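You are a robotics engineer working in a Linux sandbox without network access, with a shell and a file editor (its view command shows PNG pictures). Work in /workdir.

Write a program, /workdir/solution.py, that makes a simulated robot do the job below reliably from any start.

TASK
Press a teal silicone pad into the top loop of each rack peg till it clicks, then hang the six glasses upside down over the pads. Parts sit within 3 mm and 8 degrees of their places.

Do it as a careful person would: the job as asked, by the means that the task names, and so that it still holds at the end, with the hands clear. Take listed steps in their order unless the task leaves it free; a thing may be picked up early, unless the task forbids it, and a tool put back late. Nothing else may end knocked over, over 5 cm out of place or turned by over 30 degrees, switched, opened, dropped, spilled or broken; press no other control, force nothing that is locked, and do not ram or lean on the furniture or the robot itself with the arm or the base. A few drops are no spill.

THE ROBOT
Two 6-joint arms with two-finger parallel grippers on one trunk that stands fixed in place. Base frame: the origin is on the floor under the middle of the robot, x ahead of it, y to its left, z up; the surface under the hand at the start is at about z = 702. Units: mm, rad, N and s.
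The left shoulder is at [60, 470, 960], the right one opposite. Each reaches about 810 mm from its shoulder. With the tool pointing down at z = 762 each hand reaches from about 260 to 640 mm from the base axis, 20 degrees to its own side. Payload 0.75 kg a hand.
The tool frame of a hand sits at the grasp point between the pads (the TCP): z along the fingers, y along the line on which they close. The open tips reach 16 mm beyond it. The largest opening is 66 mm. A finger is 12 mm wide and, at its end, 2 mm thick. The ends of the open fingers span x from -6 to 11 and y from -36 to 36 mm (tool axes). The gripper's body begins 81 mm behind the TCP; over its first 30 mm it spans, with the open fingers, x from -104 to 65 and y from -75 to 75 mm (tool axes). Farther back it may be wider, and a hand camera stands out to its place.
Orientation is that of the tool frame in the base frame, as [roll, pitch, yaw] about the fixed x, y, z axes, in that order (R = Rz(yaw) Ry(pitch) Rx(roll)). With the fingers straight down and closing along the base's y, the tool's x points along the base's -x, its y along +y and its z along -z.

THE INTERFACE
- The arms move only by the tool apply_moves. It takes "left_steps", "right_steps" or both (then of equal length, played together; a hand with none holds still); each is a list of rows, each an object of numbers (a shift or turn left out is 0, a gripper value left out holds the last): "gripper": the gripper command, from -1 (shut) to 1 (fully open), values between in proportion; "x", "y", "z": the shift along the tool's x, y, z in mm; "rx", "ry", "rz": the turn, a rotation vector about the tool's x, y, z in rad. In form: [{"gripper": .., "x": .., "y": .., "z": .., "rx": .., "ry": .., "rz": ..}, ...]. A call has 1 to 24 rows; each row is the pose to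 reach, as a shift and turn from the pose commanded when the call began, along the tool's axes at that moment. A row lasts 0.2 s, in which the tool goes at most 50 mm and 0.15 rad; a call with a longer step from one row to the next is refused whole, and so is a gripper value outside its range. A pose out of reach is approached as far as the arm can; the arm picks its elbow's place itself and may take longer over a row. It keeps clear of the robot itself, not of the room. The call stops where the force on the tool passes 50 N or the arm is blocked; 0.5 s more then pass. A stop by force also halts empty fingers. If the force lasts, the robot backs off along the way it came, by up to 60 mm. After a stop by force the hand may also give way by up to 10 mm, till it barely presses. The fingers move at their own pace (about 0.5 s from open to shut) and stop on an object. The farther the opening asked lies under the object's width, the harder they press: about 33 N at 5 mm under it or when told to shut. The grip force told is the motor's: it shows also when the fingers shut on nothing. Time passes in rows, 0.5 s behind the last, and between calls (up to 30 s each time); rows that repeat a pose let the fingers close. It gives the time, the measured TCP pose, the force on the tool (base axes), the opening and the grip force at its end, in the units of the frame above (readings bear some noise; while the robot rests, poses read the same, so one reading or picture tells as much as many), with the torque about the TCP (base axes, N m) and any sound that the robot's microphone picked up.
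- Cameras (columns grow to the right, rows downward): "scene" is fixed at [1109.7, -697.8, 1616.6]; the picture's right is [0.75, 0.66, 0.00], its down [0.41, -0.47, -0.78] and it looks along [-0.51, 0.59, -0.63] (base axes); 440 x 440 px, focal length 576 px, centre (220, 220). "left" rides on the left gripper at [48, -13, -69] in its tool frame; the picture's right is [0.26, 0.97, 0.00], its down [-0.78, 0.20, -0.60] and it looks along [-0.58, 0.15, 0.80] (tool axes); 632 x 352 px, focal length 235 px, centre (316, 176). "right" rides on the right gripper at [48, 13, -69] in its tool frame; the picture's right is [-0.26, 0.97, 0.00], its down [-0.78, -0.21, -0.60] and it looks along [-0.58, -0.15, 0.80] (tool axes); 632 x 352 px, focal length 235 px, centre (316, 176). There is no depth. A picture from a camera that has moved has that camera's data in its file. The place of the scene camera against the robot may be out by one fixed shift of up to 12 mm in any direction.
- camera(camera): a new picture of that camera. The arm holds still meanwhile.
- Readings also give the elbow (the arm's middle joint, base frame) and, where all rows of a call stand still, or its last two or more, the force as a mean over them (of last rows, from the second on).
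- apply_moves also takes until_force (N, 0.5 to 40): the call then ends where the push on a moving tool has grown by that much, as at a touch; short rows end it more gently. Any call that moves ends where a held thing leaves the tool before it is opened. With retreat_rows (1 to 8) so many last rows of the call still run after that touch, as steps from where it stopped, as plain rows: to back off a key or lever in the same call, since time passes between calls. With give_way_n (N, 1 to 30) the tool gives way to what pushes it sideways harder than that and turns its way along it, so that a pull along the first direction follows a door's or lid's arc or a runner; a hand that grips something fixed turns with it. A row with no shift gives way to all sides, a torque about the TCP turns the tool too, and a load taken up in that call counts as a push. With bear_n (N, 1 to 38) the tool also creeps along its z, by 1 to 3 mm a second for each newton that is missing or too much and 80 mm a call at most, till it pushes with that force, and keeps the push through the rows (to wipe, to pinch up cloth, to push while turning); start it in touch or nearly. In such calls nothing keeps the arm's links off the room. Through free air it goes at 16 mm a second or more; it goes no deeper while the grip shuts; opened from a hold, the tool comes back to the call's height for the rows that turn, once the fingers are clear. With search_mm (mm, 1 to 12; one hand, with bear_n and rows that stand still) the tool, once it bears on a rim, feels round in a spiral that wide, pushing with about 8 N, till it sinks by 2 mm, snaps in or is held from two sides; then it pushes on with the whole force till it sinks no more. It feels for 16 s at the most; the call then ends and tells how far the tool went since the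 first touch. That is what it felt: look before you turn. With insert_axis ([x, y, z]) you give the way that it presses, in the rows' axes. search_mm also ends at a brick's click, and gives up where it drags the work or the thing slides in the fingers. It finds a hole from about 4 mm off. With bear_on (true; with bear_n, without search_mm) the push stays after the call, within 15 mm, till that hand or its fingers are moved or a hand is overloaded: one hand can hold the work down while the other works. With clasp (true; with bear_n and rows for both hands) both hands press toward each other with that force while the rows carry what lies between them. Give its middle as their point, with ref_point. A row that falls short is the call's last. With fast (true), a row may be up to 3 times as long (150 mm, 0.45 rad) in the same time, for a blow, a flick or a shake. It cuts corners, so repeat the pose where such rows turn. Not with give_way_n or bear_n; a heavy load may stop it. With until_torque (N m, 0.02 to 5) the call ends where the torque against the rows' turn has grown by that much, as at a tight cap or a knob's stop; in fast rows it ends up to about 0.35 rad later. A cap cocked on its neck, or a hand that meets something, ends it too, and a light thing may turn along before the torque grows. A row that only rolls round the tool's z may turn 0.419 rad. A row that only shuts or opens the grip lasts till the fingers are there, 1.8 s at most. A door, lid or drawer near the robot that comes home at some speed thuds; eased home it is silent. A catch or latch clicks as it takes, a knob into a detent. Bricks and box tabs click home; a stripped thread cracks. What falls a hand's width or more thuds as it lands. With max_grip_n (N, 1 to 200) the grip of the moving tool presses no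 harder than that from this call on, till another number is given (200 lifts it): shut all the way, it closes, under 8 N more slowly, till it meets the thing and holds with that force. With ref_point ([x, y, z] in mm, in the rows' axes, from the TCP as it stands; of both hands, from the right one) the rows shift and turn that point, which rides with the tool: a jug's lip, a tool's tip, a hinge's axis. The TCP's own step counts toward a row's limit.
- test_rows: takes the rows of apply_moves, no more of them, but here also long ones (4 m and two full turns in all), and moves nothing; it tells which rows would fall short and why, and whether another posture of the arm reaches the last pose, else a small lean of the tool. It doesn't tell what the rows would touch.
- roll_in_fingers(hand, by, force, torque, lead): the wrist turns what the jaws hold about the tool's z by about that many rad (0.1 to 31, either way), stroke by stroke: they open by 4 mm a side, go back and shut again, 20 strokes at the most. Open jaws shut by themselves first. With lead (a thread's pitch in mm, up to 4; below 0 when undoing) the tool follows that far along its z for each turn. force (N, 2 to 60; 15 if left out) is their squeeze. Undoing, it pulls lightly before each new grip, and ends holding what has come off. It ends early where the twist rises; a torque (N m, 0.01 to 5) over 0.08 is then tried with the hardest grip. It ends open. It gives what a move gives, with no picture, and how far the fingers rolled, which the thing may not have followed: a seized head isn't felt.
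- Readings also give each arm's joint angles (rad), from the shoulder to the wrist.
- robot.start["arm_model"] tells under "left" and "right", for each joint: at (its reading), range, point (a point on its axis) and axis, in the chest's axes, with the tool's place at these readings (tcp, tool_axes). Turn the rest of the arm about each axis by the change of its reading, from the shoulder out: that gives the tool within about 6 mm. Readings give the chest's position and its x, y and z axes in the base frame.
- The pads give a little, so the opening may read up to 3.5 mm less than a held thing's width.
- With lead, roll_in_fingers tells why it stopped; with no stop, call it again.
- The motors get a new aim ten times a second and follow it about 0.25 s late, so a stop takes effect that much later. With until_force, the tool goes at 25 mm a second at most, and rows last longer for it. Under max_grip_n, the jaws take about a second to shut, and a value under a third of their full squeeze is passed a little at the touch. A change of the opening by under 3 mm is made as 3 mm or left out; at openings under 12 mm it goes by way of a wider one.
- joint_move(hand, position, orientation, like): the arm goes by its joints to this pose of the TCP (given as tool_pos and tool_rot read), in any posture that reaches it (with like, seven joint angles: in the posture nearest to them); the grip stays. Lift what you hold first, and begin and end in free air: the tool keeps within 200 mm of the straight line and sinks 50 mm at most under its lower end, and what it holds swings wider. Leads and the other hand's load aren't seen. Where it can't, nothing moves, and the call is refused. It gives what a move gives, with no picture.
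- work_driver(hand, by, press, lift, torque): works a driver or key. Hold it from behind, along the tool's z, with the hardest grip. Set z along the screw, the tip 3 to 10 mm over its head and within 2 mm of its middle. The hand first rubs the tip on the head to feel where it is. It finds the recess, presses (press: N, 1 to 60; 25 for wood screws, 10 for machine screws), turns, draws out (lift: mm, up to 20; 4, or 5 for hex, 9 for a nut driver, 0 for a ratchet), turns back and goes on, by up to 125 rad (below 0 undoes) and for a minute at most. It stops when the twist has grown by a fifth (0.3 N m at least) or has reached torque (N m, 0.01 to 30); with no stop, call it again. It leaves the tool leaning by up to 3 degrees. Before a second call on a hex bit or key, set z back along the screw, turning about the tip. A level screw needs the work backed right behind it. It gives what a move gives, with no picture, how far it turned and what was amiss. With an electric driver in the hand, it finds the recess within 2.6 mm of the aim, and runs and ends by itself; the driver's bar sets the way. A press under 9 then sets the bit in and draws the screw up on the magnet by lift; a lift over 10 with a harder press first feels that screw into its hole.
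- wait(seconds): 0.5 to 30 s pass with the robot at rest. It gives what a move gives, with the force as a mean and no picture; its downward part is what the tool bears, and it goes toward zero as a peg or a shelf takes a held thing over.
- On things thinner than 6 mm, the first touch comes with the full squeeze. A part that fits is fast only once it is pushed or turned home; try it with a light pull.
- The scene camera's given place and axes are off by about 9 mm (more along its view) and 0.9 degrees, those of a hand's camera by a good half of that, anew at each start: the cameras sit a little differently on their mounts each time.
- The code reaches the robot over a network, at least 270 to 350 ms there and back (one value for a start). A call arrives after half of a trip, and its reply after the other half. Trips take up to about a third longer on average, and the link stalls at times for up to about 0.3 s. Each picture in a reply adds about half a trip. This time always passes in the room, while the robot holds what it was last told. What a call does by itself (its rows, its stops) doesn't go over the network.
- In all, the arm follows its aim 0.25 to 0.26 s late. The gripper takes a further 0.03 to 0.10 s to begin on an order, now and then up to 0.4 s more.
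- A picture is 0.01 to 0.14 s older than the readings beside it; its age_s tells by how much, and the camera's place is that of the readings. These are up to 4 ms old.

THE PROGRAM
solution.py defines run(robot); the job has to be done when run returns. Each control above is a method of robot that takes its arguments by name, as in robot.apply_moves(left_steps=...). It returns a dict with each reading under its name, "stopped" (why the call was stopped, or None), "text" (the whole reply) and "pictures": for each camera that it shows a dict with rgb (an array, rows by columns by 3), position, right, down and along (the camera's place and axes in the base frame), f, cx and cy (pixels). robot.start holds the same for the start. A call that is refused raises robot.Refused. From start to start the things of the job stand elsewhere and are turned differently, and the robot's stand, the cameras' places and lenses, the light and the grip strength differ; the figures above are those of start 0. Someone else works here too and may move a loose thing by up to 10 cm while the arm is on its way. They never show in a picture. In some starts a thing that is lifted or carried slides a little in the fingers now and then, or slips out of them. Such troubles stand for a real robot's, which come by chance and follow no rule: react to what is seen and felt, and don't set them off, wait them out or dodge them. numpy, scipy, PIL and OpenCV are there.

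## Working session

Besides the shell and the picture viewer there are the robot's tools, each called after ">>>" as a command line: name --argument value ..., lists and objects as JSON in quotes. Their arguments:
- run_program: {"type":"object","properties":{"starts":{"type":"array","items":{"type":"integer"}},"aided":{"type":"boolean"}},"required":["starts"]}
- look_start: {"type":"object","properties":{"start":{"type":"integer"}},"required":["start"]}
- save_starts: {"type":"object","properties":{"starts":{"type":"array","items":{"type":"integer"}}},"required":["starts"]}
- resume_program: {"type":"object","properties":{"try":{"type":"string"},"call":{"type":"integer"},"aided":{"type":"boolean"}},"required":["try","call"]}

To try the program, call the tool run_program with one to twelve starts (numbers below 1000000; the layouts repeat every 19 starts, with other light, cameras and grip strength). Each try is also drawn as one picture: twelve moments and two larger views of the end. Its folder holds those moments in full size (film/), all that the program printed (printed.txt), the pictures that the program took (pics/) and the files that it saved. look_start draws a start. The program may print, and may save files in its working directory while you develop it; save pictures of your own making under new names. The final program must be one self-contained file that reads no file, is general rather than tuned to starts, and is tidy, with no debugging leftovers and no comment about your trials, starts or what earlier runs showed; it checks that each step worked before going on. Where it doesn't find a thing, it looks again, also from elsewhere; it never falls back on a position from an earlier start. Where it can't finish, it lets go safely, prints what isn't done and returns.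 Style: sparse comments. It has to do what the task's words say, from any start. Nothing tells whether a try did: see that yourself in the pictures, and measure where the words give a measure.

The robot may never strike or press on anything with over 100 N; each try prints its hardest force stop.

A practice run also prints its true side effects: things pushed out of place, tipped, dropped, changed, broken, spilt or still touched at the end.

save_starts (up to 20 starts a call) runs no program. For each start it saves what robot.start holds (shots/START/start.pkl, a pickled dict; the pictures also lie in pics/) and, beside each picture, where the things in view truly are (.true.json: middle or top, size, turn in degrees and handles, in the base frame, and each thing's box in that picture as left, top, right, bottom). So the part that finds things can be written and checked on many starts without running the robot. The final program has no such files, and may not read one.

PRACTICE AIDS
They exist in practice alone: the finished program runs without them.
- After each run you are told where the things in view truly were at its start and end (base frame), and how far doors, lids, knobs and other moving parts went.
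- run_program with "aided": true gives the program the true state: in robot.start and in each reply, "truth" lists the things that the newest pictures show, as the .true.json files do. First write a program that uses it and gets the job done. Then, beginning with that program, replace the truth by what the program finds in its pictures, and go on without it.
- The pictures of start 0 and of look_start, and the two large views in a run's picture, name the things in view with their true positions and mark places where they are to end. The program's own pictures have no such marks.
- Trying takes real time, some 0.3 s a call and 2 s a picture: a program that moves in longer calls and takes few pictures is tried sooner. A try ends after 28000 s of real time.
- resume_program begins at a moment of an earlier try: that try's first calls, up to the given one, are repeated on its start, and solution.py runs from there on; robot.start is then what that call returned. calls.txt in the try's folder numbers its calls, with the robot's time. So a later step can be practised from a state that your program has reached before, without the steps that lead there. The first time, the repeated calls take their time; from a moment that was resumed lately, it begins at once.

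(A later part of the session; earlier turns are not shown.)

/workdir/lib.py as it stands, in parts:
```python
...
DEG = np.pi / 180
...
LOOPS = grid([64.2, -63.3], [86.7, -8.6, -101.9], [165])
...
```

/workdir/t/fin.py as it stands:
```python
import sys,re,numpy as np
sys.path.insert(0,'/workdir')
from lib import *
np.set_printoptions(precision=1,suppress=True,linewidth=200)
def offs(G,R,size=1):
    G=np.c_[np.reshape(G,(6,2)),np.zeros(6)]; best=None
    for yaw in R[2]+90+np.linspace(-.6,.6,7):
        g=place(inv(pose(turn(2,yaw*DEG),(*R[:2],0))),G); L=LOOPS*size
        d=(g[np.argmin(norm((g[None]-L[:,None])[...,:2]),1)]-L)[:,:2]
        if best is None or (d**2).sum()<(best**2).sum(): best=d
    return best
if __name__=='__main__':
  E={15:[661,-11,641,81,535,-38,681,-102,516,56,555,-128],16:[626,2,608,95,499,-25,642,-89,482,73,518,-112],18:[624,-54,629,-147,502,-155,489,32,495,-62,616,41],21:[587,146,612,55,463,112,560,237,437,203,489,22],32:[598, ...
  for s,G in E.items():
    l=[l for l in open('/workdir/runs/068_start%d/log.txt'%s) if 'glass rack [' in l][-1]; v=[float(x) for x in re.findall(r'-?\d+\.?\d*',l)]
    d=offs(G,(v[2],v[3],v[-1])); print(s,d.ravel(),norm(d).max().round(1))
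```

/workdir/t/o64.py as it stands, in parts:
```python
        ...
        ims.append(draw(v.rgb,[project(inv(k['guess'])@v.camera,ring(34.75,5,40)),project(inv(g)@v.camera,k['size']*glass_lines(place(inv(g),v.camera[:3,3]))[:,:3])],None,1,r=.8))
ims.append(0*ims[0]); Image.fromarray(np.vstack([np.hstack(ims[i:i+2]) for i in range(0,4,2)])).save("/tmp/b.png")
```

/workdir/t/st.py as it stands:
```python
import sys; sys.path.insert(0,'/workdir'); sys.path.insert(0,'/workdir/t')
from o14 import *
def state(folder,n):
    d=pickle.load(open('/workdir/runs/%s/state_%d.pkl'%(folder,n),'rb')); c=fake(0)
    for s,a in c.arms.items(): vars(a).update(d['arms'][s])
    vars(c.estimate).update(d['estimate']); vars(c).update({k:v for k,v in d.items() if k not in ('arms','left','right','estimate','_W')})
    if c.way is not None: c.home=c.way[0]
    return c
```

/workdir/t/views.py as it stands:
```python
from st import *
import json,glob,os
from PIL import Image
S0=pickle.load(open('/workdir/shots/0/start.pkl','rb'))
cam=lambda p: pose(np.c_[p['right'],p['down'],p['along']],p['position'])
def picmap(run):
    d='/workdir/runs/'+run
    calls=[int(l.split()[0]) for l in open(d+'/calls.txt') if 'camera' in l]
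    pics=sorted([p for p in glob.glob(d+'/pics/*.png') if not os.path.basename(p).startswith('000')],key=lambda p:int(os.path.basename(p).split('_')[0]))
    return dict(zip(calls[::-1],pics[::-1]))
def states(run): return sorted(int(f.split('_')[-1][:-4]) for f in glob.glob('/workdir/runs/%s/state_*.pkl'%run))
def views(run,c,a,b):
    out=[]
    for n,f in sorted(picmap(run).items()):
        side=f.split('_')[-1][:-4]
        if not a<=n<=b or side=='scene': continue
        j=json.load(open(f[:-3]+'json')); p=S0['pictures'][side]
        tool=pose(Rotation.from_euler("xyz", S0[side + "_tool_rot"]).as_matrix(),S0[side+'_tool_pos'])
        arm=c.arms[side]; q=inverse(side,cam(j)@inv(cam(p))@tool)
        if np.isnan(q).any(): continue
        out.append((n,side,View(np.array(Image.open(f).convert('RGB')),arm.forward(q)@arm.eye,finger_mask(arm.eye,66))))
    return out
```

>>> run_program --starts '[118,119,120,121,122,123,124,125,126,127]'

```text
start 118: the program ran to its end; ended at 1935 s after 850 calls; force stops 0; side effects: none; picture: runs/130_start118/film.png
truly, at the start (base frame, mm): embossed glass middle [339.0, 394.0, 750.0], turned -60.0 degrees; embossed glass middle [605.0, 467.0, 750.0], turned 13.0 degrees; embossed glass middle [403.0, 272.0, 750.0], turned 17.0 degrees; embossed glass middle [528.0, 153.0, 750.0], turned 37.0 degrees; embossed glass middle [530.0, 330.0, 750.0], turned 91.0 degrees; embossed glass middle [618.0, 228.0, 750.0], turned 114.0 degrees; silicone pad middle [541.0, -408.0, 706.0], turned 120.0 degrees; silicone pad middle [449.0, -84.0, 706.0], turned -94.0 degrees; silicone pad middle [425.0, -298.0, 706.0], turned -165.0 degrees; silicone pad middle [454.0, -168.0, 706.0], turned 59.0 degrees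; silicone pad middle [658.0, -192.0, 706.0], turned -17.0 degrees; silicone pad middle [582.0, -270.0, 706.0], turned -53.0 degrees; glass rack middle [594.0, -22.0, 812.0], turned -74.0 degrees; drip tray middle [594.0, -22.0, 705.0], turned -74.0 degrees
truly, at the end (base frame, mm): embossed glass middle [667.0, -118.0, 833.0], turned 64.0 degrees; embossed glass middle [539.0, -23.0, 833.0], turned -179.0 degrees; embossed glass middle [540.0, -116.0, 833.0], turned -44.0 degrees; embossed glass middle [670.0, 70.0, 833.0], turned -149.0 degrees; embossed glass middle [668.0, -26.0, 833.0], turned 36.0 degrees; embossed glass middle [542.0, 72.0, 833.0], turned -33.0 degrees
truly, parts that move: tea box flap turns from 0 (shut) to 160 (open) degrees: 136.7 at the start, 136.7 to 136.7 on the way, 136.7 at the end; left table drawer slides from 0 (shut) to 440 (open) mm: 0 at the start, 0 to 0 on the way, 0 at the end

start 119: the program ran to its end; ended at 1791 s after 790 calls; force stops 0; side effects: none; picture: runs/130_start119/film.png
truly, at the start (base frame, mm): embossed glass middle [338.0, 382.0, 760.0], turned -51.0 degrees; embossed glass middle [445.0, 406.0, 760.0], turned -40.0 degrees; embossed glass middle [374.0, 209.0, 760.0], turned -25.0 degrees; embossed glass middle [564.0, 245.0, 760.0], turned 26.0 degrees; embossed glass middle [613.0, 392.0, 760.0], turned 177.0 degrees; embossed glass middle [683.0, 274.0, 760.0], turned -176.0 degrees; silicone pad middle [438.0, -33.0, 716.0], turned 43.0 degrees; silicone pad middle [620.0, -156.0, 716.0], turned 8.0 degrees; silicone pad middle [318.0, -181.0, 716.0], turned -61.0 degrees; silicone pad middle [529.0, -166.0, 716.0], turned 99.0 degrees; silicone pad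 middle [589.0, -231.0, 716.0], turned 113.0 degrees; silicone pad middle [531.0, -259.0, 716.0], turned 123.0 degrees; glass rack middle [573.0, 38.0, 823.0], turned -74.0 degrees; drip tray middle [573.0, 38.0, 716.0], turned -74.0 degrees
truly, at the end (base frame, mm): embossed glass middle [642.0, -63.0, 843.0], turned -134.0 degrees; embossed glass middle [514.0, -62.0, 843.0], turned -148.0 degrees; embossed glass middle [642.0, 31.0, 843.0], turned -31.0 degrees; embossed glass middle [514.0, 31.0, 843.0], turned -29.0 degrees; embossed glass middle [645.0, 125.0, 843.0], turned 167.0 degrees; embossed glass middle [515.0, 126.0, 843.0], turned 157.0 degrees
truly, parts that move: tea box flap turns from 0 (shut) to 160 (open) degrees: 110.3 at the start, 110.3 to 110.3 on the way, 110.3 at the end

start 120: the program ran to its end; ended at 2025 s after 906 calls; force stops 0; side effects: none; picture: runs/130_start120/film.png
truly, at the start (base frame, mm): embossed glass middle [402.0, 429.0, 760.0], turned -114.0 degrees; embossed glass middle [506.0, 563.0, 760.0], turned -70.0 degrees; embossed glass middle [433.0, 274.0, 760.0], turned 77.0 degrees; embossed glass middle [570.0, 280.0, 760.0], turned 38.0 degrees; embossed glass middle [592.0, 422.0, 760.0], turned 63.0 degrees; embossed glass middle [763.0, 236.0, 760.0], turned 87.0 degrees; silicone pad middle [488.0, -210.0, 716.0], turned -108.0 degrees; silicone pad middle [448.0, 93.0, 716.0], turned 14.0 degrees; silicone pad middle [393.0, -197.0, 716.0], turned 87.0 degrees; silicone pad middle [583.0, -144.0, 716.0], turned 146.0 degrees; silicone pad middle [457.0, -8.0, 716.0], turned 178.0 degrees; silicone pad middle [553.0, -226.0, 716.0], turned -79.0 degrees; glass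 rack middle [609.0, 81.0, 823.0], turned -80.0 degrees; drip tray middle [609.0, 81.0, 716.0], turned -80.0 degrees
truly, at the end (base frame, mm): embossed glass middle [658.0, -28.0, 843.0], turned -73.0 degrees; embossed glass middle [667.0, 65.0, 843.0], turned 61.0 degrees; embossed glass middle [531.0, -15.0, 843.0], turned 85.0 degrees; embossed glass middle [538.0, 77.0, 843.0], turned -41.0 degrees; embossed glass middle [675.0, 160.0, 843.0], turned -109.0 degrees; embossed glass middle [544.0, 171.0, 843.0], turned 2.0 degrees; tea box flap middle [652.0, -366.0, 785.0], turned to 144.3 degrees (shut 0.0, open 160.0); crisp box middle [592.0, -468.0, 730.0], turned -101.0 degrees
truly, parts that move: tea box flap turns from 0 (shut) to 160 (open) degrees: 144.3 at the start, 144.3 to 144.3 on the way, 144.3 at the end; left table drawer slides from 0 (shut) to 440 (open) mm: 78.6 at the start, 78.6 to 78.6 on the way, 78.6 at the end; bottle flip cap turns from 0 (shut) to 150 (open) degrees: 142.9 at the start, 142.9 to 142.9 on the way, 142.9 at the end

start 121: the program ran to its end; ended at 1962 s after 896 calls; force stops 0; side effects: none; picture: runs/130_start121/film.png
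truly, at the start (base frame, mm): embossed glass middle [473.0, 445.0, 747.0], turned 47.0 degrees; embossed glass middle [676.0, 390.0, 747.0], turned -178.0 degrees; embossed glass middle [382.0, 210.0, 747.0], turned 95.0 degrees; embossed glass middle [612.0, 133.0, 747.0], turned 13.0 degrees; embossed glass middle [651.0, 253.0, 747.0], turned 76.0 degrees; embossed glass middle [533.0, 236.0, 747.0], turned 7.0 degrees; silicone pad middle [541.0, -317.0, 703.0], turned 0.0 degrees; silicone pad middle [436.0, -158.0, 703.0], turned 127.0 degrees; silicone pad middle [285.0, -168.0, 703.0], turned -75.0 degrees; silicone pad middle [459.0, -297.0, 703.0], turned -115.0 degrees; silicone pad middle [443.0, -237.0, 703.0], turned -88.0 degrees; silicone pad middle [550.0, -384.0, 703.0], turned -99.0 degrees; glass rack middle [578.0, -60.0, 810.0], turned -83.0 degrees; drip tray middle [578.0, -60.0, 703.0], turned -83.0 degrees
truly, at the end (base frame, mm): embossed glass middle [508.0, -157.0, 830.0], turned 126.0 degrees; embossed glass middle [509.0, -63.0, 830.0], turned 121.0 degrees; embossed glass middle [635.0, -159.0, 830.0], turned -135.0 degrees; embossed glass middle [510.0, 31.0, 830.0], turned -94.0 degrees; embossed glass middle [639.0, 28.0, 830.0], turned -34.0 degrees; embossed glass middle [636.0, -66.0, 830.0], turned -55.0 degrees
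truly, parts that move: tea box flap turns from 0 (shut) to 160 (open) degrees: 119.5 at the start, 119.5 to 119.5 on the way, 119.5 at the end; left table drawer slides from 0 (shut) to 440 (open) mm: 76.9 at the start, 76.9 to 76.9 on the way, 76.9 at the end

start 122: the program ran to its end; ended at 1754 s after 788 calls; force stops 0; side effects: none; picture: runs/130_start122/film.png
truly, at the start (base frame, mm): embossed glass middle [556.0, 451.0, 760.0], turned -65.0 degrees; embossed glass middle [459.0, 261.0, 760.0], turned 118.0 degrees; embossed glass middle [428.0, 99.0, 760.0], turned 76.0 degrees; embossed glass middle [547.0, 104.0, 760.0], turned 19.0 degrees; embossed glass middle [719.0, 215.0, 760.0], turned -128.0 degrees; embossed glass middle [579.0, 281.0, 760.0], turned 80.0 degrees; silicone pad middle [470.0, -442.0, 716.0], turned 95.0 degrees; silicone pad middle [509.0, -303.0, 716.0], turned -15.0 degrees; silicone pad middle [220.0, -248.0, 716.0], turned -40.0 degrees; silicone pad middle [390.0, -19.0, 716.0], turned -170.0 degrees; silicone pad middle [388.0, -291.0, 716.0], turned 103.0 degrees; silicone pad middle [457.0, -390.0, 716.0], turned -6.0 degrees; glass rack middle [550.0, -115.0, 823.0], turned -89.0 degrees; drip tray middle [550.0, -115.0, 716.0], turned -89.0 degrees
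truly, at the end (base frame, mm): embossed glass middle [470.0, -207.0, 843.0], turned 59.0 degrees; embossed glass middle [596.0, -219.0, 843.0], turned -157.0 degrees; embossed glass middle [607.0, -128.0, 843.0], turned -149.0 degrees; embossed glass middle [617.0, -36.0, 843.0], turned 5.0 degrees; embossed glass middle [489.0, -22.0, 843.0], turned -107.0 degrees; embossed glass middle [478.0, -115.0, 843.0], turned -83.0 degrees; folded paper middle [534.0, -415.0, 714.0], its own corners [[536.0, -352.0, 721.0], [525.0, -477.0, 709.0], [533.0, -478.0, 709.0], [541.0, -352.0, 721.0]], 100% lying open
truly, parts that move: tea box flap turns from 0 (shut) to 160 (open) degrees: 122 at the start, 122 to 122 on the way, 122 at the end; bottle flip cap turns from 0 (shut) to 150 (open) degrees: 135.4 at the start, 135.4 to 135.4 on the way, 135.4 at the end

start 123: the program ran to its end; ended at 1898 s after 829 calls; force stops 0; side effects: none; picture: runs/130_start123/film.png
truly, at the start (base frame, mm): embossed glass middle [459.0, 292.0, 764.0], turned -23.0 degrees; embossed glass middle [584.0, 236.0, 764.0], turned -82.0 degrees; embossed glass middle [435.0, 168.0, 764.0], turned -66.0 degrees; embossed glass middle [403.0, -25.0, 764.0], turned -168.0 degrees; embossed glass middle [708.0, 176.0, 764.0], turned 45.0 degrees; embossed glass middle [639.0, 39.0, 764.0], turned 82.0 degrees; silicone pad middle [406.0, -121.0, 720.0], turned 60.0 degrees; silicone pad middle [400.0, -209.0, 720.0], turned -142.0 degrees; silicone pad middle [198.0, -437.0, 720.0], turned -70.0 degrees; silicone pad middle [461.0, -389.0, 720.0], turned -159.0 degrees; silicone pad middle [387.0, -373.0, 720.0], turned 40.0 degrees; silicone pad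 middle [374.0, -303.0, 720.0], turned -49.0 degrees; glass rack middle [560.0, -154.0, 826.0], turned -97.0 degrees; drip tray middle [560.0, -154.0, 719.0], turned -97.0 degrees
truly, at the end (base frame, mm): embossed glass middle [604.0, -266.0, 847.0], turned 162.0 degrees; embossed glass middle [633.0, -178.0, 847.0], turned 154.0 degrees; embossed glass middle [483.0, -227.0, 847.0], turned 6.0 degrees; embossed glass middle [510.0, -138.0, 847.0], turned 59.0 degrees; embossed glass middle [662.0, -87.0, 847.0], turned 124.0 degrees; embossed glass middle [540.0, -48.0, 846.0], turned -149.0 degrees; folded paper middle [502.0, -448.0, 717.0], its own corners [[513.0, -386.0, 724.0], [485.0, -509.0, 712.0], [492.0, -511.0, 712.0], [518.0, -387.0, 724.0]], 100% lying open; folded paper middle [541.0, -504.0, 715.0], its own corners [[566.0, -447.0, 712.0], [510.0, -558.0, 719.0], [517.0, -561.0, 719.0], [571.0, -449.0, 712.0]], 100% lying open; folded paper middle [558.0, -489.0, 719.0], its own corners [[500.0, -469.0, 717.0], [580.0, -517.0, 717.0], [594.0, -483.0, 715.0], [502.0, -464.0, 717.0]], 100% lying open
truly, parts that move: left table drawer slides from 0 (shut) to 440 (open) mm: 60.2 at the start, 60.2 to 60.2 on the way, 60.2 at the end; tea box flap turns from 0 (shut) to 160 (open) degrees: 109.4 at the start, 109.4 to 109.4 on the way, 109.4 at the end

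start 124: the program ran to its end; ended at 2037 s after 958 calls; force stops 0; side effects: none; picture: runs/130_start124/film.png
truly, at the start (base frame, mm): embossed glass middle [374.0, 408.0, 751.0], turned -100.0 degrees; embossed glass middle [483.0, 389.0, 751.0], turned -54.0 degrees; embossed glass middle [373.0, 155.0, 751.0], turned -68.0 degrees; embossed glass middle [503.0, 240.0, 751.0], turned 36.0 degrees; embossed glass middle [645.0, 448.0, 751.0], turned 47.0 degrees; embossed glass middle [652.0, 301.0, 751.0], turned 125.0 degrees; silicone pad middle [395.0, -20.0, 707.0], turned 86.0 degrees; silicone pad middle [444.0, -307.0, 707.0], turned -135.0 degrees; silicone pad middle [348.0, -147.0, 707.0], turned 157.0 degrees; silicone pad middle [509.0, -147.0, 707.0], turned 121.0 degrees; silicone pad middle [443.0, -72.0, 707.0], turned 106.0 degrees; silicone pad middle [472.0, -220.0, 707.0], turned 3.0 degrees; glass rack middle [561.0, 56.0, 813.0], turned -80.0 degrees; drip tray middle [561.0, 56.0, 706.0], turned -80.0 degrees; folded paper middle [591.0, -243.0, 704.0], its own corners [[584.0, -180.0, 712.0], [593.0, -306.0, 699.0], [600.0, -306.0, 699.0], [589.0, -180.0, 712.0]], 100% lying open; folded paper middle [679.0, -166.0, 705.0], its own corners [[628.0, -230.0, 703.0], [714.0, -166.0, 699.0], [674.0, -131.0, 699.0], [624.0, -226.0, 703.0]], 100% lying open
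truly, at the end (base frame, mm): embossed glass middle [624.0, -43.0, 834.0], turned 89.0 degrees; embossed glass middle [497.0, -42.0, 834.0], turned 44.0 degrees; embossed glass middle [625.0, 50.0, 834.0], turned 174.0 degrees; embossed glass middle [497.0, 52.0, 834.0], turned -38.0 degrees; embossed glass middle [626.0, 144.0, 834.0], turned -141.0 degrees; embossed glass middle [498.0, 145.0, 834.0], turned -21.0 degrees; crisp box middle [549.0, -493.0, 722.0], turned -101.0 degrees
truly, parts that move: tea box flap turns from 0 (shut) to 160 (open) degrees: 155.1 at the start, 155.1 to 155.1 on the way, 155.1 at the end; bottle flip cap turns from 0 (shut) to 150 (open) degrees: 128 at the start, 128 to 128 on the way, 128 at the end

start 125: the program ran to its end; ended at 1941 s after 904 calls; force stops 0; side effects: none; picture: runs/130_start125/film.png
truly, at the start (base frame, mm): embossed glass middle [374.0, 344.0, 765.0], turned 13.0 degrees; embossed glass middle [484.0, 480.0, 765.0], turned 41.0 degrees; embossed glass middle [411.0, 224.0, 765.0], turned 152.0 degrees; embossed glass middle [538.0, 189.0, 765.0], turned 22.0 degrees; embossed glass middle [731.0, 272.0, 765.0], turned 90.0 degrees; embossed glass middle [628.0, 191.0, 765.0], turned 89.0 degrees; silicone pad middle [441.0, -390.0, 721.0], turned -172.0 degrees; silicone pad middle [388.0, -39.0, 721.0], turned -12.0 degrees; silicone pad middle [332.0, -385.0, 721.0], turned -34.0 degrees; silicone pad middle [484.0, -301.0, 721.0], turned 178.0 degrees; silicone pad middle [535.0, -239.0, 721.0], turned 91.0 degrees; silicone pad middle [389.0, -174.0, 721.0], turned -17.0 degrees; glass rack middle [557.0, -36.0, 828.0], turned -84.0 degrees; drip tray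 middle [557.0, -36.0, 721.0], turned -84.0 degrees
truly, at the end (base frame, mm): embossed glass middle [614.0, -134.0, 848.0], turned -16.0 degrees; embossed glass middle [486.0, -142.0, 848.0], turned 159.0 degrees; embossed glass middle [609.0, -42.0, 848.0], turned 154.0 degrees; embossed glass middle [481.0, -48.0, 848.0], turned -17.0 degrees; embossed glass middle [476.0, 46.0, 848.0], turned 4.0 degrees; embossed glass middle [605.0, 52.0, 848.0], turned -45.0 degrees; crisp box middle [503.0, -582.0, 737.0], turned -105.0 degrees; folded paper middle [565.0, -336.0, 719.0], its own corners [[562.0, -273.0, 726.0], [561.0, -399.0, 713.0], [568.0, -399.0, 713.0], [567.0, -273.0, 726.0]], 100% lying open
truly, parts that move: tea box flap turns from 0 (shut) to 160 (open) degrees: 107 at the start, 107 to 107 on the way, 107 at the end; left table drawer slides from 0 (shut) to 440 (open) mm: 78.1 at the start, 78.1 to 78.1 on the way, 78.1 at the end

start 126: the program ran to its end; ended at 1868 s after 825 calls; force stops 0; side effects: none; picture: runs/130_start126/film.png
truly, at the start (base frame, mm): embossed glass middle [375.0, 415.0, 748.0], turned -102.0 degrees; embossed glass middle [510.0, 428.0, 748.0], turned -69.0 degrees; embossed glass middle [401.0, 299.0, 748.0], turned 99.0 degrees; embossed glass middle [557.0, 191.0, 748.0], turned 30.0 degrees; embossed glass middle [520.0, 316.0, 748.0], turned -84.0 degrees; embossed glass middle [758.0, 328.0, 748.0], turned -66.0 degrees; silicone pad middle [624.0, -192.0, 704.0], turned -137.0 degrees; silicone pad middle [509.0, -183.0, 704.0], turned 108.0 degrees; silicone pad middle [404.0, -7.0, 704.0], turned 83.0 degrees; silicone pad middle [584.0, -353.0, 704.0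], turned 80.0 degrees; silicone pad middle [450.0, -90.0, 704.0], turned -59.0 degrees; silicone pad middle [476.0, -311.0, 704.0], turned -98.0 degrees; glass rack middle [593.0, 11.0, 811.0], turned -78.0 degrees; drip tray middle [593.0, 11.0, 704.0], turned -78.0 degrees
truly, at the end (base frame, mm): embossed glass middle [659.0, -93.0, 831.0], turned 107.0 degrees; embossed glass middle [662.0, 0.0, 831.0], turned 49.0 degrees; embossed glass middle [531.0, -88.0, 831.0], turned 65.0 degrees; embossed glass middle [664.0, 95.0, 831.0], turned 41.0 degrees; embossed glass middle [534.0, 4.0, 831.0], turned 98.0 degrees; embossed glass middle [537.0, 99.0, 831.0], turned 161.0 degrees
truly, parts that move: tea box flap turns from 0 (shut) to 160 (open) degrees: 134.4 at the start, 134.4 to 134.4 on the way, 134.4 at the end; bottle flip cap turns from 0 (shut) to 150 (open) degrees: 141 at the start, 141 to 141 on the way, 141 at the end; left table drawer slides from 0 (shut) to 440 (open) mm: 0 at the start, 0 to 0 on the way, 0 at the end

start 127: the program ran to its end; ended at 3513 s after 1541 calls; force stops 0; side effects: none; picture: runs/130_start127/film.png
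truly, at the start (base frame, mm): embossed glass middle [332.0, 488.0, 757.0], turned -32.0 degrees; embossed glass middle [673.0, 448.0, 757.0], turned -94.0 degrees; embossed glass middle [351.0, 362.0, 757.0], turned -69.0 degrees; embossed glass middle [348.0, 231.0, 757.0], turned -150.0 degrees; embossed glass middle [572.0, 375.0, 757.0], turned 95.0 degrees; embossed glass middle [683.0, 254.0, 757.0], turned -83.0 degrees; silicone pad middle [514.0, -230.0, 714.0], turned 104.0 degrees; silicone pad middle [573.0, -60.0, 714.0], turned -149.0 degrees; silicone pad middle [375.0, -251.0, 714.0], turned 134.0 degrees; silicone pad middle [396.0, 32.0, 714.0], turned 84.0 degrees; silicone pad middle [432.0, -67.0, 714.0], turned 12.0 degrees; silicone pad middle [516.0, -118.0, 714.0], turned 171.0 degrees; glass rack middle [536.0, 110.0, 818.0], turned -79.0 degrees; folded paper middle [574.0, -187.0, 711.0], its own corners [[564.0, -125.0, 719.0], [577.0, -251.0, 706.0], [584.0, -250.0, 706.0], [570.0, -124.0, 719.0]], 100% lying open; drip tray middle [536.0, 110.0, 713.0], turned -79.0 degrees; tea box flap middle [571.0, -287.0, 777.0], turned to 143.0 degrees (shut 0.0, open 160.0)
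truly, at the end (base frame, mm): embossed glass middle [610.0, 9.0, 838.0], turned 97.0 degrees; embossed glass middle [481.0, 109.0, 838.0], turned -157.0 degrees; embossed glass middle [484.0, 23.0, 838.0], turned -111.0 degrees; embossed glass middle [608.0, 88.0, 838.0], turned 98.0 degrees; embossed glass middle [282.0, 154.0, 757.0], turned -22.0 degrees; embossed glass middle [617.0, 188.0, 838.0], turned 74.0 degrees; silicone pad middle [490.0, 201.0, 872.0], turned -35.0 degrees; tea box flap middle [575.0, -293.0, 760.0], turned to 143.0 degrees (shut 0.0, open 160.0); crisp box middle [546.0, -444.0, 729.0], turned -99.0 degrees
truly, parts that move: tea box flap turns from 0 (shut) to 160 (open) degrees: 143 at the start, 143 to 143 on the way, 143 at the end; left table drawer slides from 0 (shut) to 440 (open) mm: 38.2 at the start, 38.2 to 38.2 on the way, 38.2 at the end; bottle flip cap turns from 0 (shut) to 150 (open) degrees: 131 at the start, 131 to 131 on the way, 131 at the end
Broke off a step: the hand is held up on its way down to a peg
Broke off a step: a glass stands where no hand can get at it
Not done: 1 glasses aren't hung
Not done: 1 glasses may hang off the middle of their pads
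```

```bash
cd /workdir; cp -r src src_130; ./F 130 | grep -v slide: | cut -c1-150; grep -a "END" runs/130*/log.txt; cat > t/fin2.py <<'E'
"""offsets of the glasses from the best-fitting peg pattern"""
from fin import *
def pattern(G):
    G=np.reshape(G,(6,2)).astype(float); G=G[:,0]+1j*G[:,1]; L=LOOPS[:,0]+1j*LOOPS[:,1]; best=None
    for a in np.arange(-40,41,5):
        r=np.exp(1j*a*DEG); g=G[np.argmin(abs((G-G.mean())[None]-(r*(L-L.mean()))[:,None]),1)]
        A=np.c_[L,np.ones(6)]; c=np.linalg.lstsq(A,g,rcond=None)[0]; d=g-A@c
        if len(set(g))==6 and (best is None or abs(d).max()<abs(best[0]).max()): best=d,c
    d,c=best; return 'res',abs(d),'scale %.3f rack %.0f %.0f yaw %.0f'%(abs(c[0]),c[1].real,c[1].imag,np.angle(c[0])/DEG-90)
if __name__=='__main__':
    for l in sys.stdin:
        v=[float(x) for x in l.split()]; print(int(v[0]),*pattern(v[1:13]),v[13:])
E
cd t; python fin2.py <<'E'
118 667 -118 539 -23 540 -116 670 70 668 -26 542 72 594 -22 -74
119 642 -63 514 -62 642 31 514 31 645 125 515 126 573 38 -74
120 658 -28 667 65 531 -15 538 77 675 160 544 171 609 81 -80
121 508 -157 509 -63 635 -159 510 31 639 28 636 -66 578 -60 -83
122 470 -207 596 -219 607 -128 617 -36 489 -22 478 -115 550 -115 -89
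123 604 -266 633 -178 483 -227 510 -138 662 -87 540 -48 560 -154 -97
124 624 -43 497 -42 625 50 497 52 626 144 498 145 561 56 -80
125 614 -134 486 -142 609 -42 481 -48 476 46 605 52 557 -36 -84
126 659 -93 662 0 531 -88 664 95 534 4 537 99 593 11 -78
E
```

```text
== 130_start118
223 511 FAILED a pad has moved
850 1935 END [0.78 0.51 0.6 1.45 0.3 1.11]
== 130_start119
790 1790 END [0.15 0.61 1.41 0.74 1.02 0.46]
== 130_start120
549 1199 ! stopped in row 8 (left hand): the held thing left the tool; the commanded pose is now the measured one None
549 1199 FAILED the left arm was stopped in row 8 (left hand): the held thing left the tool; the commanded pose is now the measured one
752 1656 ! right OOR row 1 (row 1: the arm can't take that pose from this posture; short by 0.0 mm and 0.07 rad)
906 2024 END [0.85 0.98 1.01 0.38 0.63 1.18]
== 130_start121
121 271 FAILED a pad has moved
896 1962 END [0.95 0.5 0.61 0.91 1. 1.15]
== 130_start122
752 1670 ! stopped in row 6 (right hand): the held thing left the tool; the commanded pose is now the measured one None
757 1683 FAILED the right arm was stopped in row 6 (right hand): the held thing left the tool; the commanded pose is now the measured one
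788 1753 END [1.24 0.62 0.7 0.35 1.12 0.58]
== 130_start123
829 1898 END [0.28 0.88 0.81 1.57 0.69 0.55]
== 130_start124
343 702 FAILED a pad doesn't stay in its loop
958 2037 END [1.06 0.66 0.54 1.15 0.41 0.74]
== 130_start125
357 732 FAILED a pad doesn't stay in its loop
904 1941 END [0.52 0.73 0.65 0.2 1.1 0.19]
== 130_start126
825 1868 END [0.44 1.4 0.49 0.48 0.17 0.38]
== 130_start127
548 1216 FAILED a hung glass isn't made out
549 1221 ! None thud, thud
593 1315 FAILED the hand is held up on its way down to a peg
641 1419 FAILED the hand is held up on its way down to a peg
724 1608 FAILED the hand is held up on its way down to a peg
738 1644 FAILED the hand is held up on its way down to a peg
750 1675 FAILED the hand is held up on its way down to a peg
759 1702 FAILED the hand is held up on its way down to a peg
1122 2546 FAILED a glass wasn't found
1174 2662 FAILED a glass stands where no hand can get at it
1231 2793 FAILED a glass stands where no hand can get at it
1288 2923 FAILED a glass stands where no hand can get at it
1345 3056 FAILED a glass stands where no hand can get at it
1402 3185 FAILED a glass stands where no hand can get at it
1459 3319 FAILED a glass stands where no hand can get at it
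1541 3513 END [0.59 1.25 inf 0.62 0.79]
runs/130_start118/log.txt:850 1935 END [0.78 0.51 0.6  1.45 0.3  1.11]
runs/130_start119/log.txt:790 1790 END [0.15 0.61 1.41 0.74 1.02 0.46]
runs/130_start120/log.txt:906 2024 END [0.85 0.98 1.01 0.38 0.63 1.18]
runs/130_start121/log.txt:896 1962 END [0.95 0.5  0.61 0.91 1.   1.15]
runs/130_start122/log.txt:788 1753 END [1.24 0.62 0.7  0.35 1.12 0.58]
runs/130_start123/log.txt:829 1898 END [0.28 0.88 0.81 1.57 0.69 0.55]
runs/130_start124/log.txt:958 2037 END [1.06 0.66 0.54 1.15 0.41 0.74]
runs/130_start125/log.txt:904 1941 END [0.52 0.73 0.65 0.2  1.1  0.19]
runs/130_start126/log.txt:825 1868 END [0.44 1.4  0.49 0.48 0.17 0.38]
runs/130_start127/log.txt:1541 3513 END [0.59 1.25  inf 0.62 0.79]
118 res [0.5 0.9 0.6 0.1 1.6 1. ] scale 1.000 rack 604 -16 yaw -91 [594.0, -22.0, -74.0]
119 res [1.8 1.  0.4 0.9 0.8 0.3] scale 1.002 rack 578 39 yaw -90 [573.0, 38.0, -74.0]
120 res [1.3 1.3 0.3 2.6 0.7 1.9] scale 1.003 rack 602 80 yaw -95 [609.0, 81.0, -80.0]
121 res [1.3 0.4 0.3 1.  0.9 0.4] scale 0.997 rack 573 -56 yaw -91 [578.0, -60.0, -83.0]
122 res [2.1 1.5 1.5 1.2 1.9 0.2] scale 0.992 rack 543 -113 yaw -96 [550.0, -115.0, -89.0]
123 res [0.4 0.7 0.4 0.4 1.2 0.6] scale 1.000 rack 574 -150 yaw -108 [560.0, -154.0, -97.0]
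124 res [0.8 0.4 0.2 1.  1.3 0.1] scale 0.996 rack 561 59 yaw -91 [561.0, 56.0, -80.0]
125 res [1.5 0.2 1.2 0.9 0.8 0.5] scale 0.999 rack 544 -37 yaw -87 [557.0, -36.0, -84.0]
126 res [0.4 0.7 0.6 0.3 0.3 0.9] scale 0.998 rack 598 11 yaw -92 [593.0, 11.0, -78.0]
```

View /workdir/runs/130_start127/film.png

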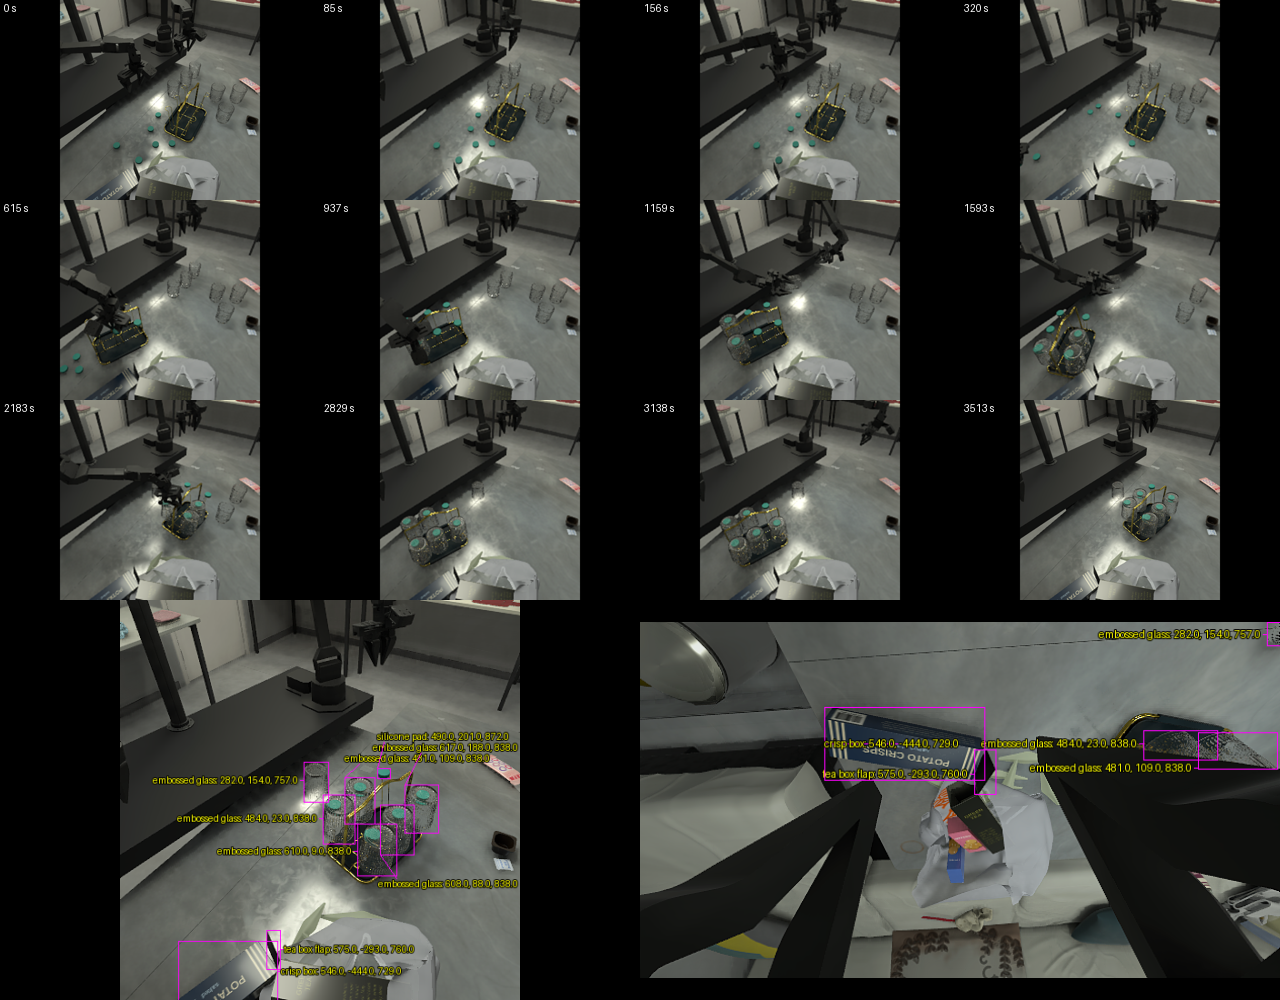

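```bash
cd /workdir && ./L 130_start127 | awk '$1>=490 && $1<=765' | grep -v -E "rim|foot|grainy|stance|offered|handover|pinch|SAVED" | cut -c1-130 | head -120
```

```text
491 1078 drop [-0.68 -0.13 -1.85] [1.13 0.29]
495 1085 hung [-1.13 0.51 0.37] [0.23 -0.05] 0.57 off [-1.17 -0.44]
497 1090 nudged [-0.33 0.23]
497 1090 glass [350. 229. 709.91] left lean 4.01
521 1148 at [-0.21 0.02 -0.21 1.27 0.29 0.69]
522 1150 gripw 62.1
524 1155 taken 62.1
524 1155 hang 1
530 1180 held [0.59 -0.17 0.01 1.88 0.72 0.25] 0.58 62.1
534 1190 down [0.99 -0.29 3.96] -1.0 [-0.3 -2.6 6.9]
535 1190 held [0.61 -0.04 0.02 1.74 0.77 0.13] 0.62 62.1
542 1202 drop [0.42 -0.49 -1.07] [1.13 0.29]
546 1209 hung [-11.62 10.81 2.82] [-0.14 0.28] 0.27 off None
546 1209 tilted [13.35 18.13 0.26 -11.25 15.29 0.52] 0.19
548 1216 FAILED a hung glass isn't made out
549 1221 ! None thud, thud
550 1221 by pads [0. 0. -16.57 19.41 -55.29 0. ] [0.35]
552 1224 by pads [0. 0. -20.35 2.5 17.21 0. ] [0.33]
554 1228 by pads [0. 0. -20.47 72.06 -40.92 0. ] [0.33]
556 1232 by pads [0. 0. -22.38 -33.4 -65.15 0. ] [0.29]
587 1295 survey 15 pads [[387.0, -207.0]] glasses [[576.0, 374.0], [688.0, 253.0], [677.0, 446.0]]
587 1295 hang 4
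593 1315 FAILED the hand is held up on its way down to a peg
596 1322 by pads [0. 0. -20.49 6.61 16.41 0. ] [0.34]
598 1325 by pads [0. 0. -20.77 7.94 15.7 0. ] [0.33]
600 1329 by pads [0. 0. -20.64 8.08 16.23 0. ] [0.31]
602 1333 by pads [0. 0. -23.01 -26.15 -65.72 0. ] [0.3]
635 1399 survey 15 pads [[475.0, -387.0]] glasses [[677.0, 446.0], [688.0, 253.0], [575.0, 374.0]]
635 1399 hang 4
641 1419 FAILED the hand is held up on its way down to a peg
644 1426 by pads [0. 0. -19.96 31.84 -51.32 0. ] [0.35]
646 1429 by pads [0. 0. -23.62 17.27 22.58 0. ] [0.33]
648 1432 by pads [0. 0. 41.2 -129.58 -74.09 0. ] [0.38]
650 1437 by pads [0. 0. -24.5 -22.61 -60.06 0. ] [0.35]
683 1502 survey 15 pads [[484.0, 6.0], [176.0, -98.0]] glasses [[677.0, 446.0], [688.0, 252.0], [575.0, 374.0]]
683 1502 hang 4
690 1522 hung [-4.15 -12.97 1.58] [0.2 -0.62] 0.18 off None
690 1522 tilted [-5.42 37.64 1.42 -31.08 -14.69 7.09] 0.22
692 1529 glass [575. 374.5 706.56] left lean 4.01
715 1581 at [0.15 -0.02 -0.42 0.27 0.91 0.42]
716 1583 gripw 60.8
718 1588 taken 60.8
718 1588 hang 4
722 1603 held [-0.06 -0.62 0.02 1.62 0.44 -0.13] 0.59 60.8
724 1608 FAILED the hand is held up on its way down to a peg
727 1618 by pads [0. 0. -19.04 30.34 -50.97 0. ] [0.34]
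729 1621 by pads [0. 0. -20.79 32.37 -52.11 0. ] [0.35]
731 1624 by pads [0. 0. -22.7 28.72 -52.18 0. ] [0.28]
733 1630 by pads [0. 0. -26.66 21.64 26.92 0. ] [0.28]
733 1630 hang 4
736 1639 held [-0.12 2.62 0.04 0.81 0.53 0.27] 0.54 60.8
738 1644 FAILED the hand is held up on its way down to a peg
741 1655 by pads [0. 0. 42.49 35.69 -45.48 0. ] [0.58]
741 1655 hang 4
744 1665 held [0.75 0.29 0.02 -2.89 0.43 1.93] 0.32 60.6
744 1665 hang 4
746 1668 held [0.57 2.39 0.04 -6.75 0.47 -0.07] 0.38 60.6
746 1668 hang 4
748 1670 held [0.76 2.23 0.03 -6.67 0.32 -0.86] 0.43 60.6
750 1675 FAILED the hand is held up on its way down to a peg
753 1684 by pads [0. 0. 0.21 -2.34 -0.4 0. ] [0.52]
753 1684 hang 4
756 1693 held [1.49 -0.56 -0. -7.76 0.35 -0.11] 0.46 58.5
759 1702 FAILED the hand is held up on its way down to a peg
759 1702 aside [291. 136. 706.72] lean 30.59
```

```bash
cd /workdir && cat > t/pv.py <<'E'
"""pv.py run n1 n2 ...: the pictures of these calls side by side in /tmp/b.png"""
from views import *
P=picmap(sys.argv[1]); ims=[]
for n in sys.argv[2:]:
    n=min(P,key=lambda k:abs(k-int(n))); im=np.ascontiguousarray((255*(np.array(Image.open(P[n]).convert('RGB'))/255.)**.7).astype(np.uint8)); cv2.putText(im,str(n),(5,20),0,.6,(255,255,0),1); ims.append(im)
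if len(ims)%2: ims.append(0*ims[0])
Image.fromarray(np.vstack([np.hstack(ims[i:i+2]) for i in range(0,len(ims),2)])).save("/tmp/b.png")
E
cd t; python pv.py 130_start127 530 535 546 550 552 554; sed -n 530,550p ../runs/130_start127/calls.txt | paste - - -
```

```text
530 1179.8 s camera	531 1182.7 s apply_moves	532 1185.4 s apply_moves
533 1187.6 s apply_moves	534 1190.3 s apply_moves	535 1190.6 s camera
536 1192.5 s apply_moves	537 1194.4 s apply_moves	538 1195.8 s apply_moves
539 1197.3 s apply_moves	540 1199.2 s apply_moves	541 1200.6 s apply_moves
542 1202.0 s apply_moves	543 1203.7 s apply_moves	544 1205.8 s apply_moves
545 1208.6 s apply_moves	546 1209.0 s camera	547 1213.6 s apply_moves
548 1216.5 s apply_moves	549 1221.3 s apply_moves	550 1221.7 s camera
```

View /tmp/b.png

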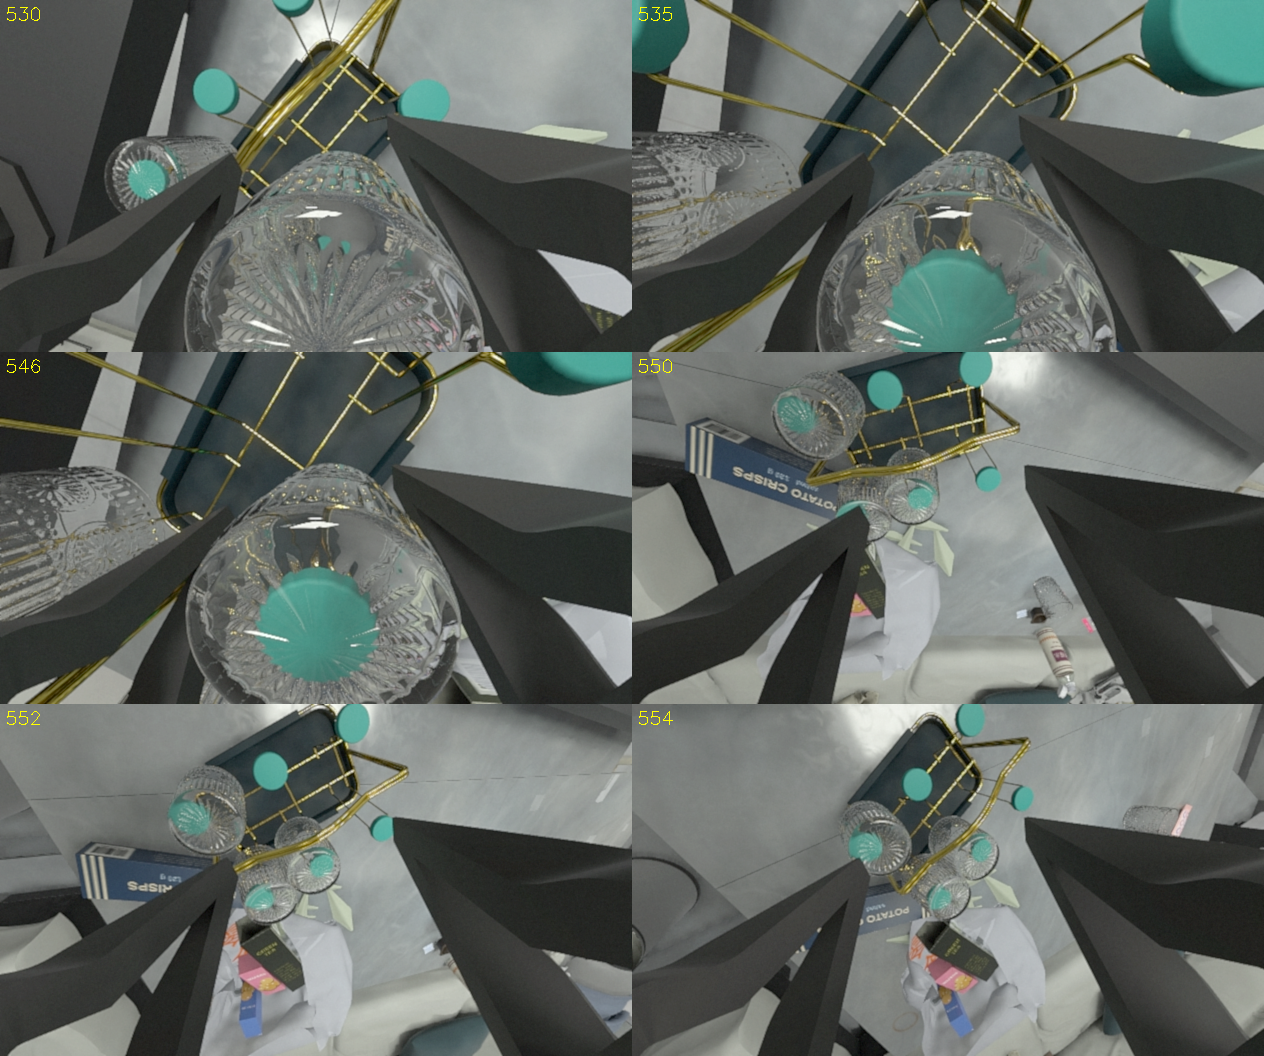

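```bash
cd /workdir && cat > P <<'E'
#!/bin/bash
# P run : per peg offsets seen after each release, and the rack's nudge
for d in runs/$1*; do echo -n "${d#*start}: "; sed 's/[][]/ /g' $d/log.txt | awk '/ hang /{if($4!=p||!f)printf " p%s",$4; p=$4; f=1} / hung /{f=0; if($NF=="None")printf ",-"; else printf ",%.0f",sqrt($NF^2+$(NF-1)^2)} /nudged/{printf "n%.0f",sqrt($4^2+$5^2)} /FAILED/{printf " F"}'; echo; done
E
chmod +x P; ./P 130 | cut -c1-250; ./P 121; ./P 123; ./L 130_start122 | awk '$1>=725' | cut -c1-140
```

```text
118:  F p2,1n1 p5,1n1 p1,0n0 p4,1n2 p0,4,0n4 p3,4,1n2 p2,1 p5,1 p1,1 p4,1 p0,0 p3,1
119:  p2,0n1 p5,1n1 p1,1n3 p4,1n3 p0,1n1 p3,2,0n2 p2,0 p5,1 p1,1 p4,1 p0,1 p3,0
120:  p2,0n0 p5,1n2 p1,1n3 F p4,- p4,1n0 p0,2,1n5 p3,8,1n13 p2,1 p5,1 p1,1 p4,0 p0,1 p3,1
121:  F p2,1n1 p5,0n1 p1,1n4 p4,1n1 p0,3,2,1n4 p3,1n2 p2,1 p5,0 p1,1 p4,1 p0,1 p3,1
122:  p2,1n1 p5,0n1 p1,0n2 p4,1n1 p0,12,1n12 p3,2,1n2 p2,1 p5,1 p1,1 p4,0 p0,1 p3,1 F
123:  p2,2,2,1n1 p5,1n1 p1,1n0 p4,1n0 p0,1n1 p3,3,0n3 p2,0 p5,1 p1,1 p4,2 p0,1 p3,1
124:  F p2,2,1n1 p5,1n2 p1,1n1 p4,3,1n4 p0,5,0n6 p3,4,1n9 p2,1 p5,1 p1,1 p4,1 p0,0 p3,1
125:  F p2,1n1 p5,2,0n2 p1,0n1 p4,0n1 p0,1n3 p3,0n2 p2,1 p5,1 p1,1 p4,0 p0,1 p3,0
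126:  p2,0n1 p5,1n2 p1,0n5 p4,0n0 p0,3,0n4 p3,2,0n2 p2,0 p5,1 p1,0 p4,0 p0,0 p3,0
127:  p2,2,1n1 p5,1n0 p1,-,0 F p4 F F,- p4 F F F F,4,2,1n7 p0,2,1n7 F p3,- F p3,- F p3,- F p3,- F p3,- F p3,- F
110:  p1,1n1 p4,0n1 p0,4,1n8 p2,2,2,0n6 p3,3,2,1n10 p5,10,2,1n16
112:  p1,1n1 p4,2,1n1 p0,3,1n7 p2,0n5 p3,5,2,3,1n21 p5,3,2,1n13
726 1604 hung [-1.07 -0.52 2.14] [-0.4 0.24] 0.53 off [1.09 0.27]
728 1610 stance 3 -23.75 5.03 0.48
728 1610 hang 3
735 1627 hung [-2.34 -0.44 2.06] [0.06 -0.65] 0.54 off [0.07 -0.58]
740 1640 by pads [0. 0. -0.25 0.05 0.59 0. ] [0.87]
740 1640 slide: off 164.26 [394.53 -160.43] -45.41
740 1640 hold right 89.64 40.0 30.0 -90.0 7.26 11 11 [545.39 643.62]
752 1670 ! stopped in row 6 (right hand): the held thing left the tool; the commanded pose is now the measured one None
754 1677 down 26.52 6.14 [-5.44 -4.7 ]
757 1683 FAILED the right arm was stopped in row 6 (right hand): the held thing left the tool; the commanded pose is now the measured one
760 1692 by pads [0. 0. 2.19 -3.18 -35.53 0. ] [0.76]
760 1692 survey 0 pads [] glasses []
762 1694 by pads [0. 0. -0.52 0.65 0.3 0. ] [0.92]
762 1694 slide: off 112.2 [439.77 -115.59] -43.86
762 1694 hold right -89.63 -35.0 -10.0 90.0 11.37 16 16 [429.98 551.02]
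779 1735 down 9.08 -0.06 [0.83 -5.71]
784 1745 by pads [0. 0. 0.09 -5.34 -1.76 0. ] [0.83]
784 1745 slide: off 11.3 [545.66 -110.76] -5.79
788 1753 END [1.24 0.62 0.7 0.35 1.12 0.58]
```

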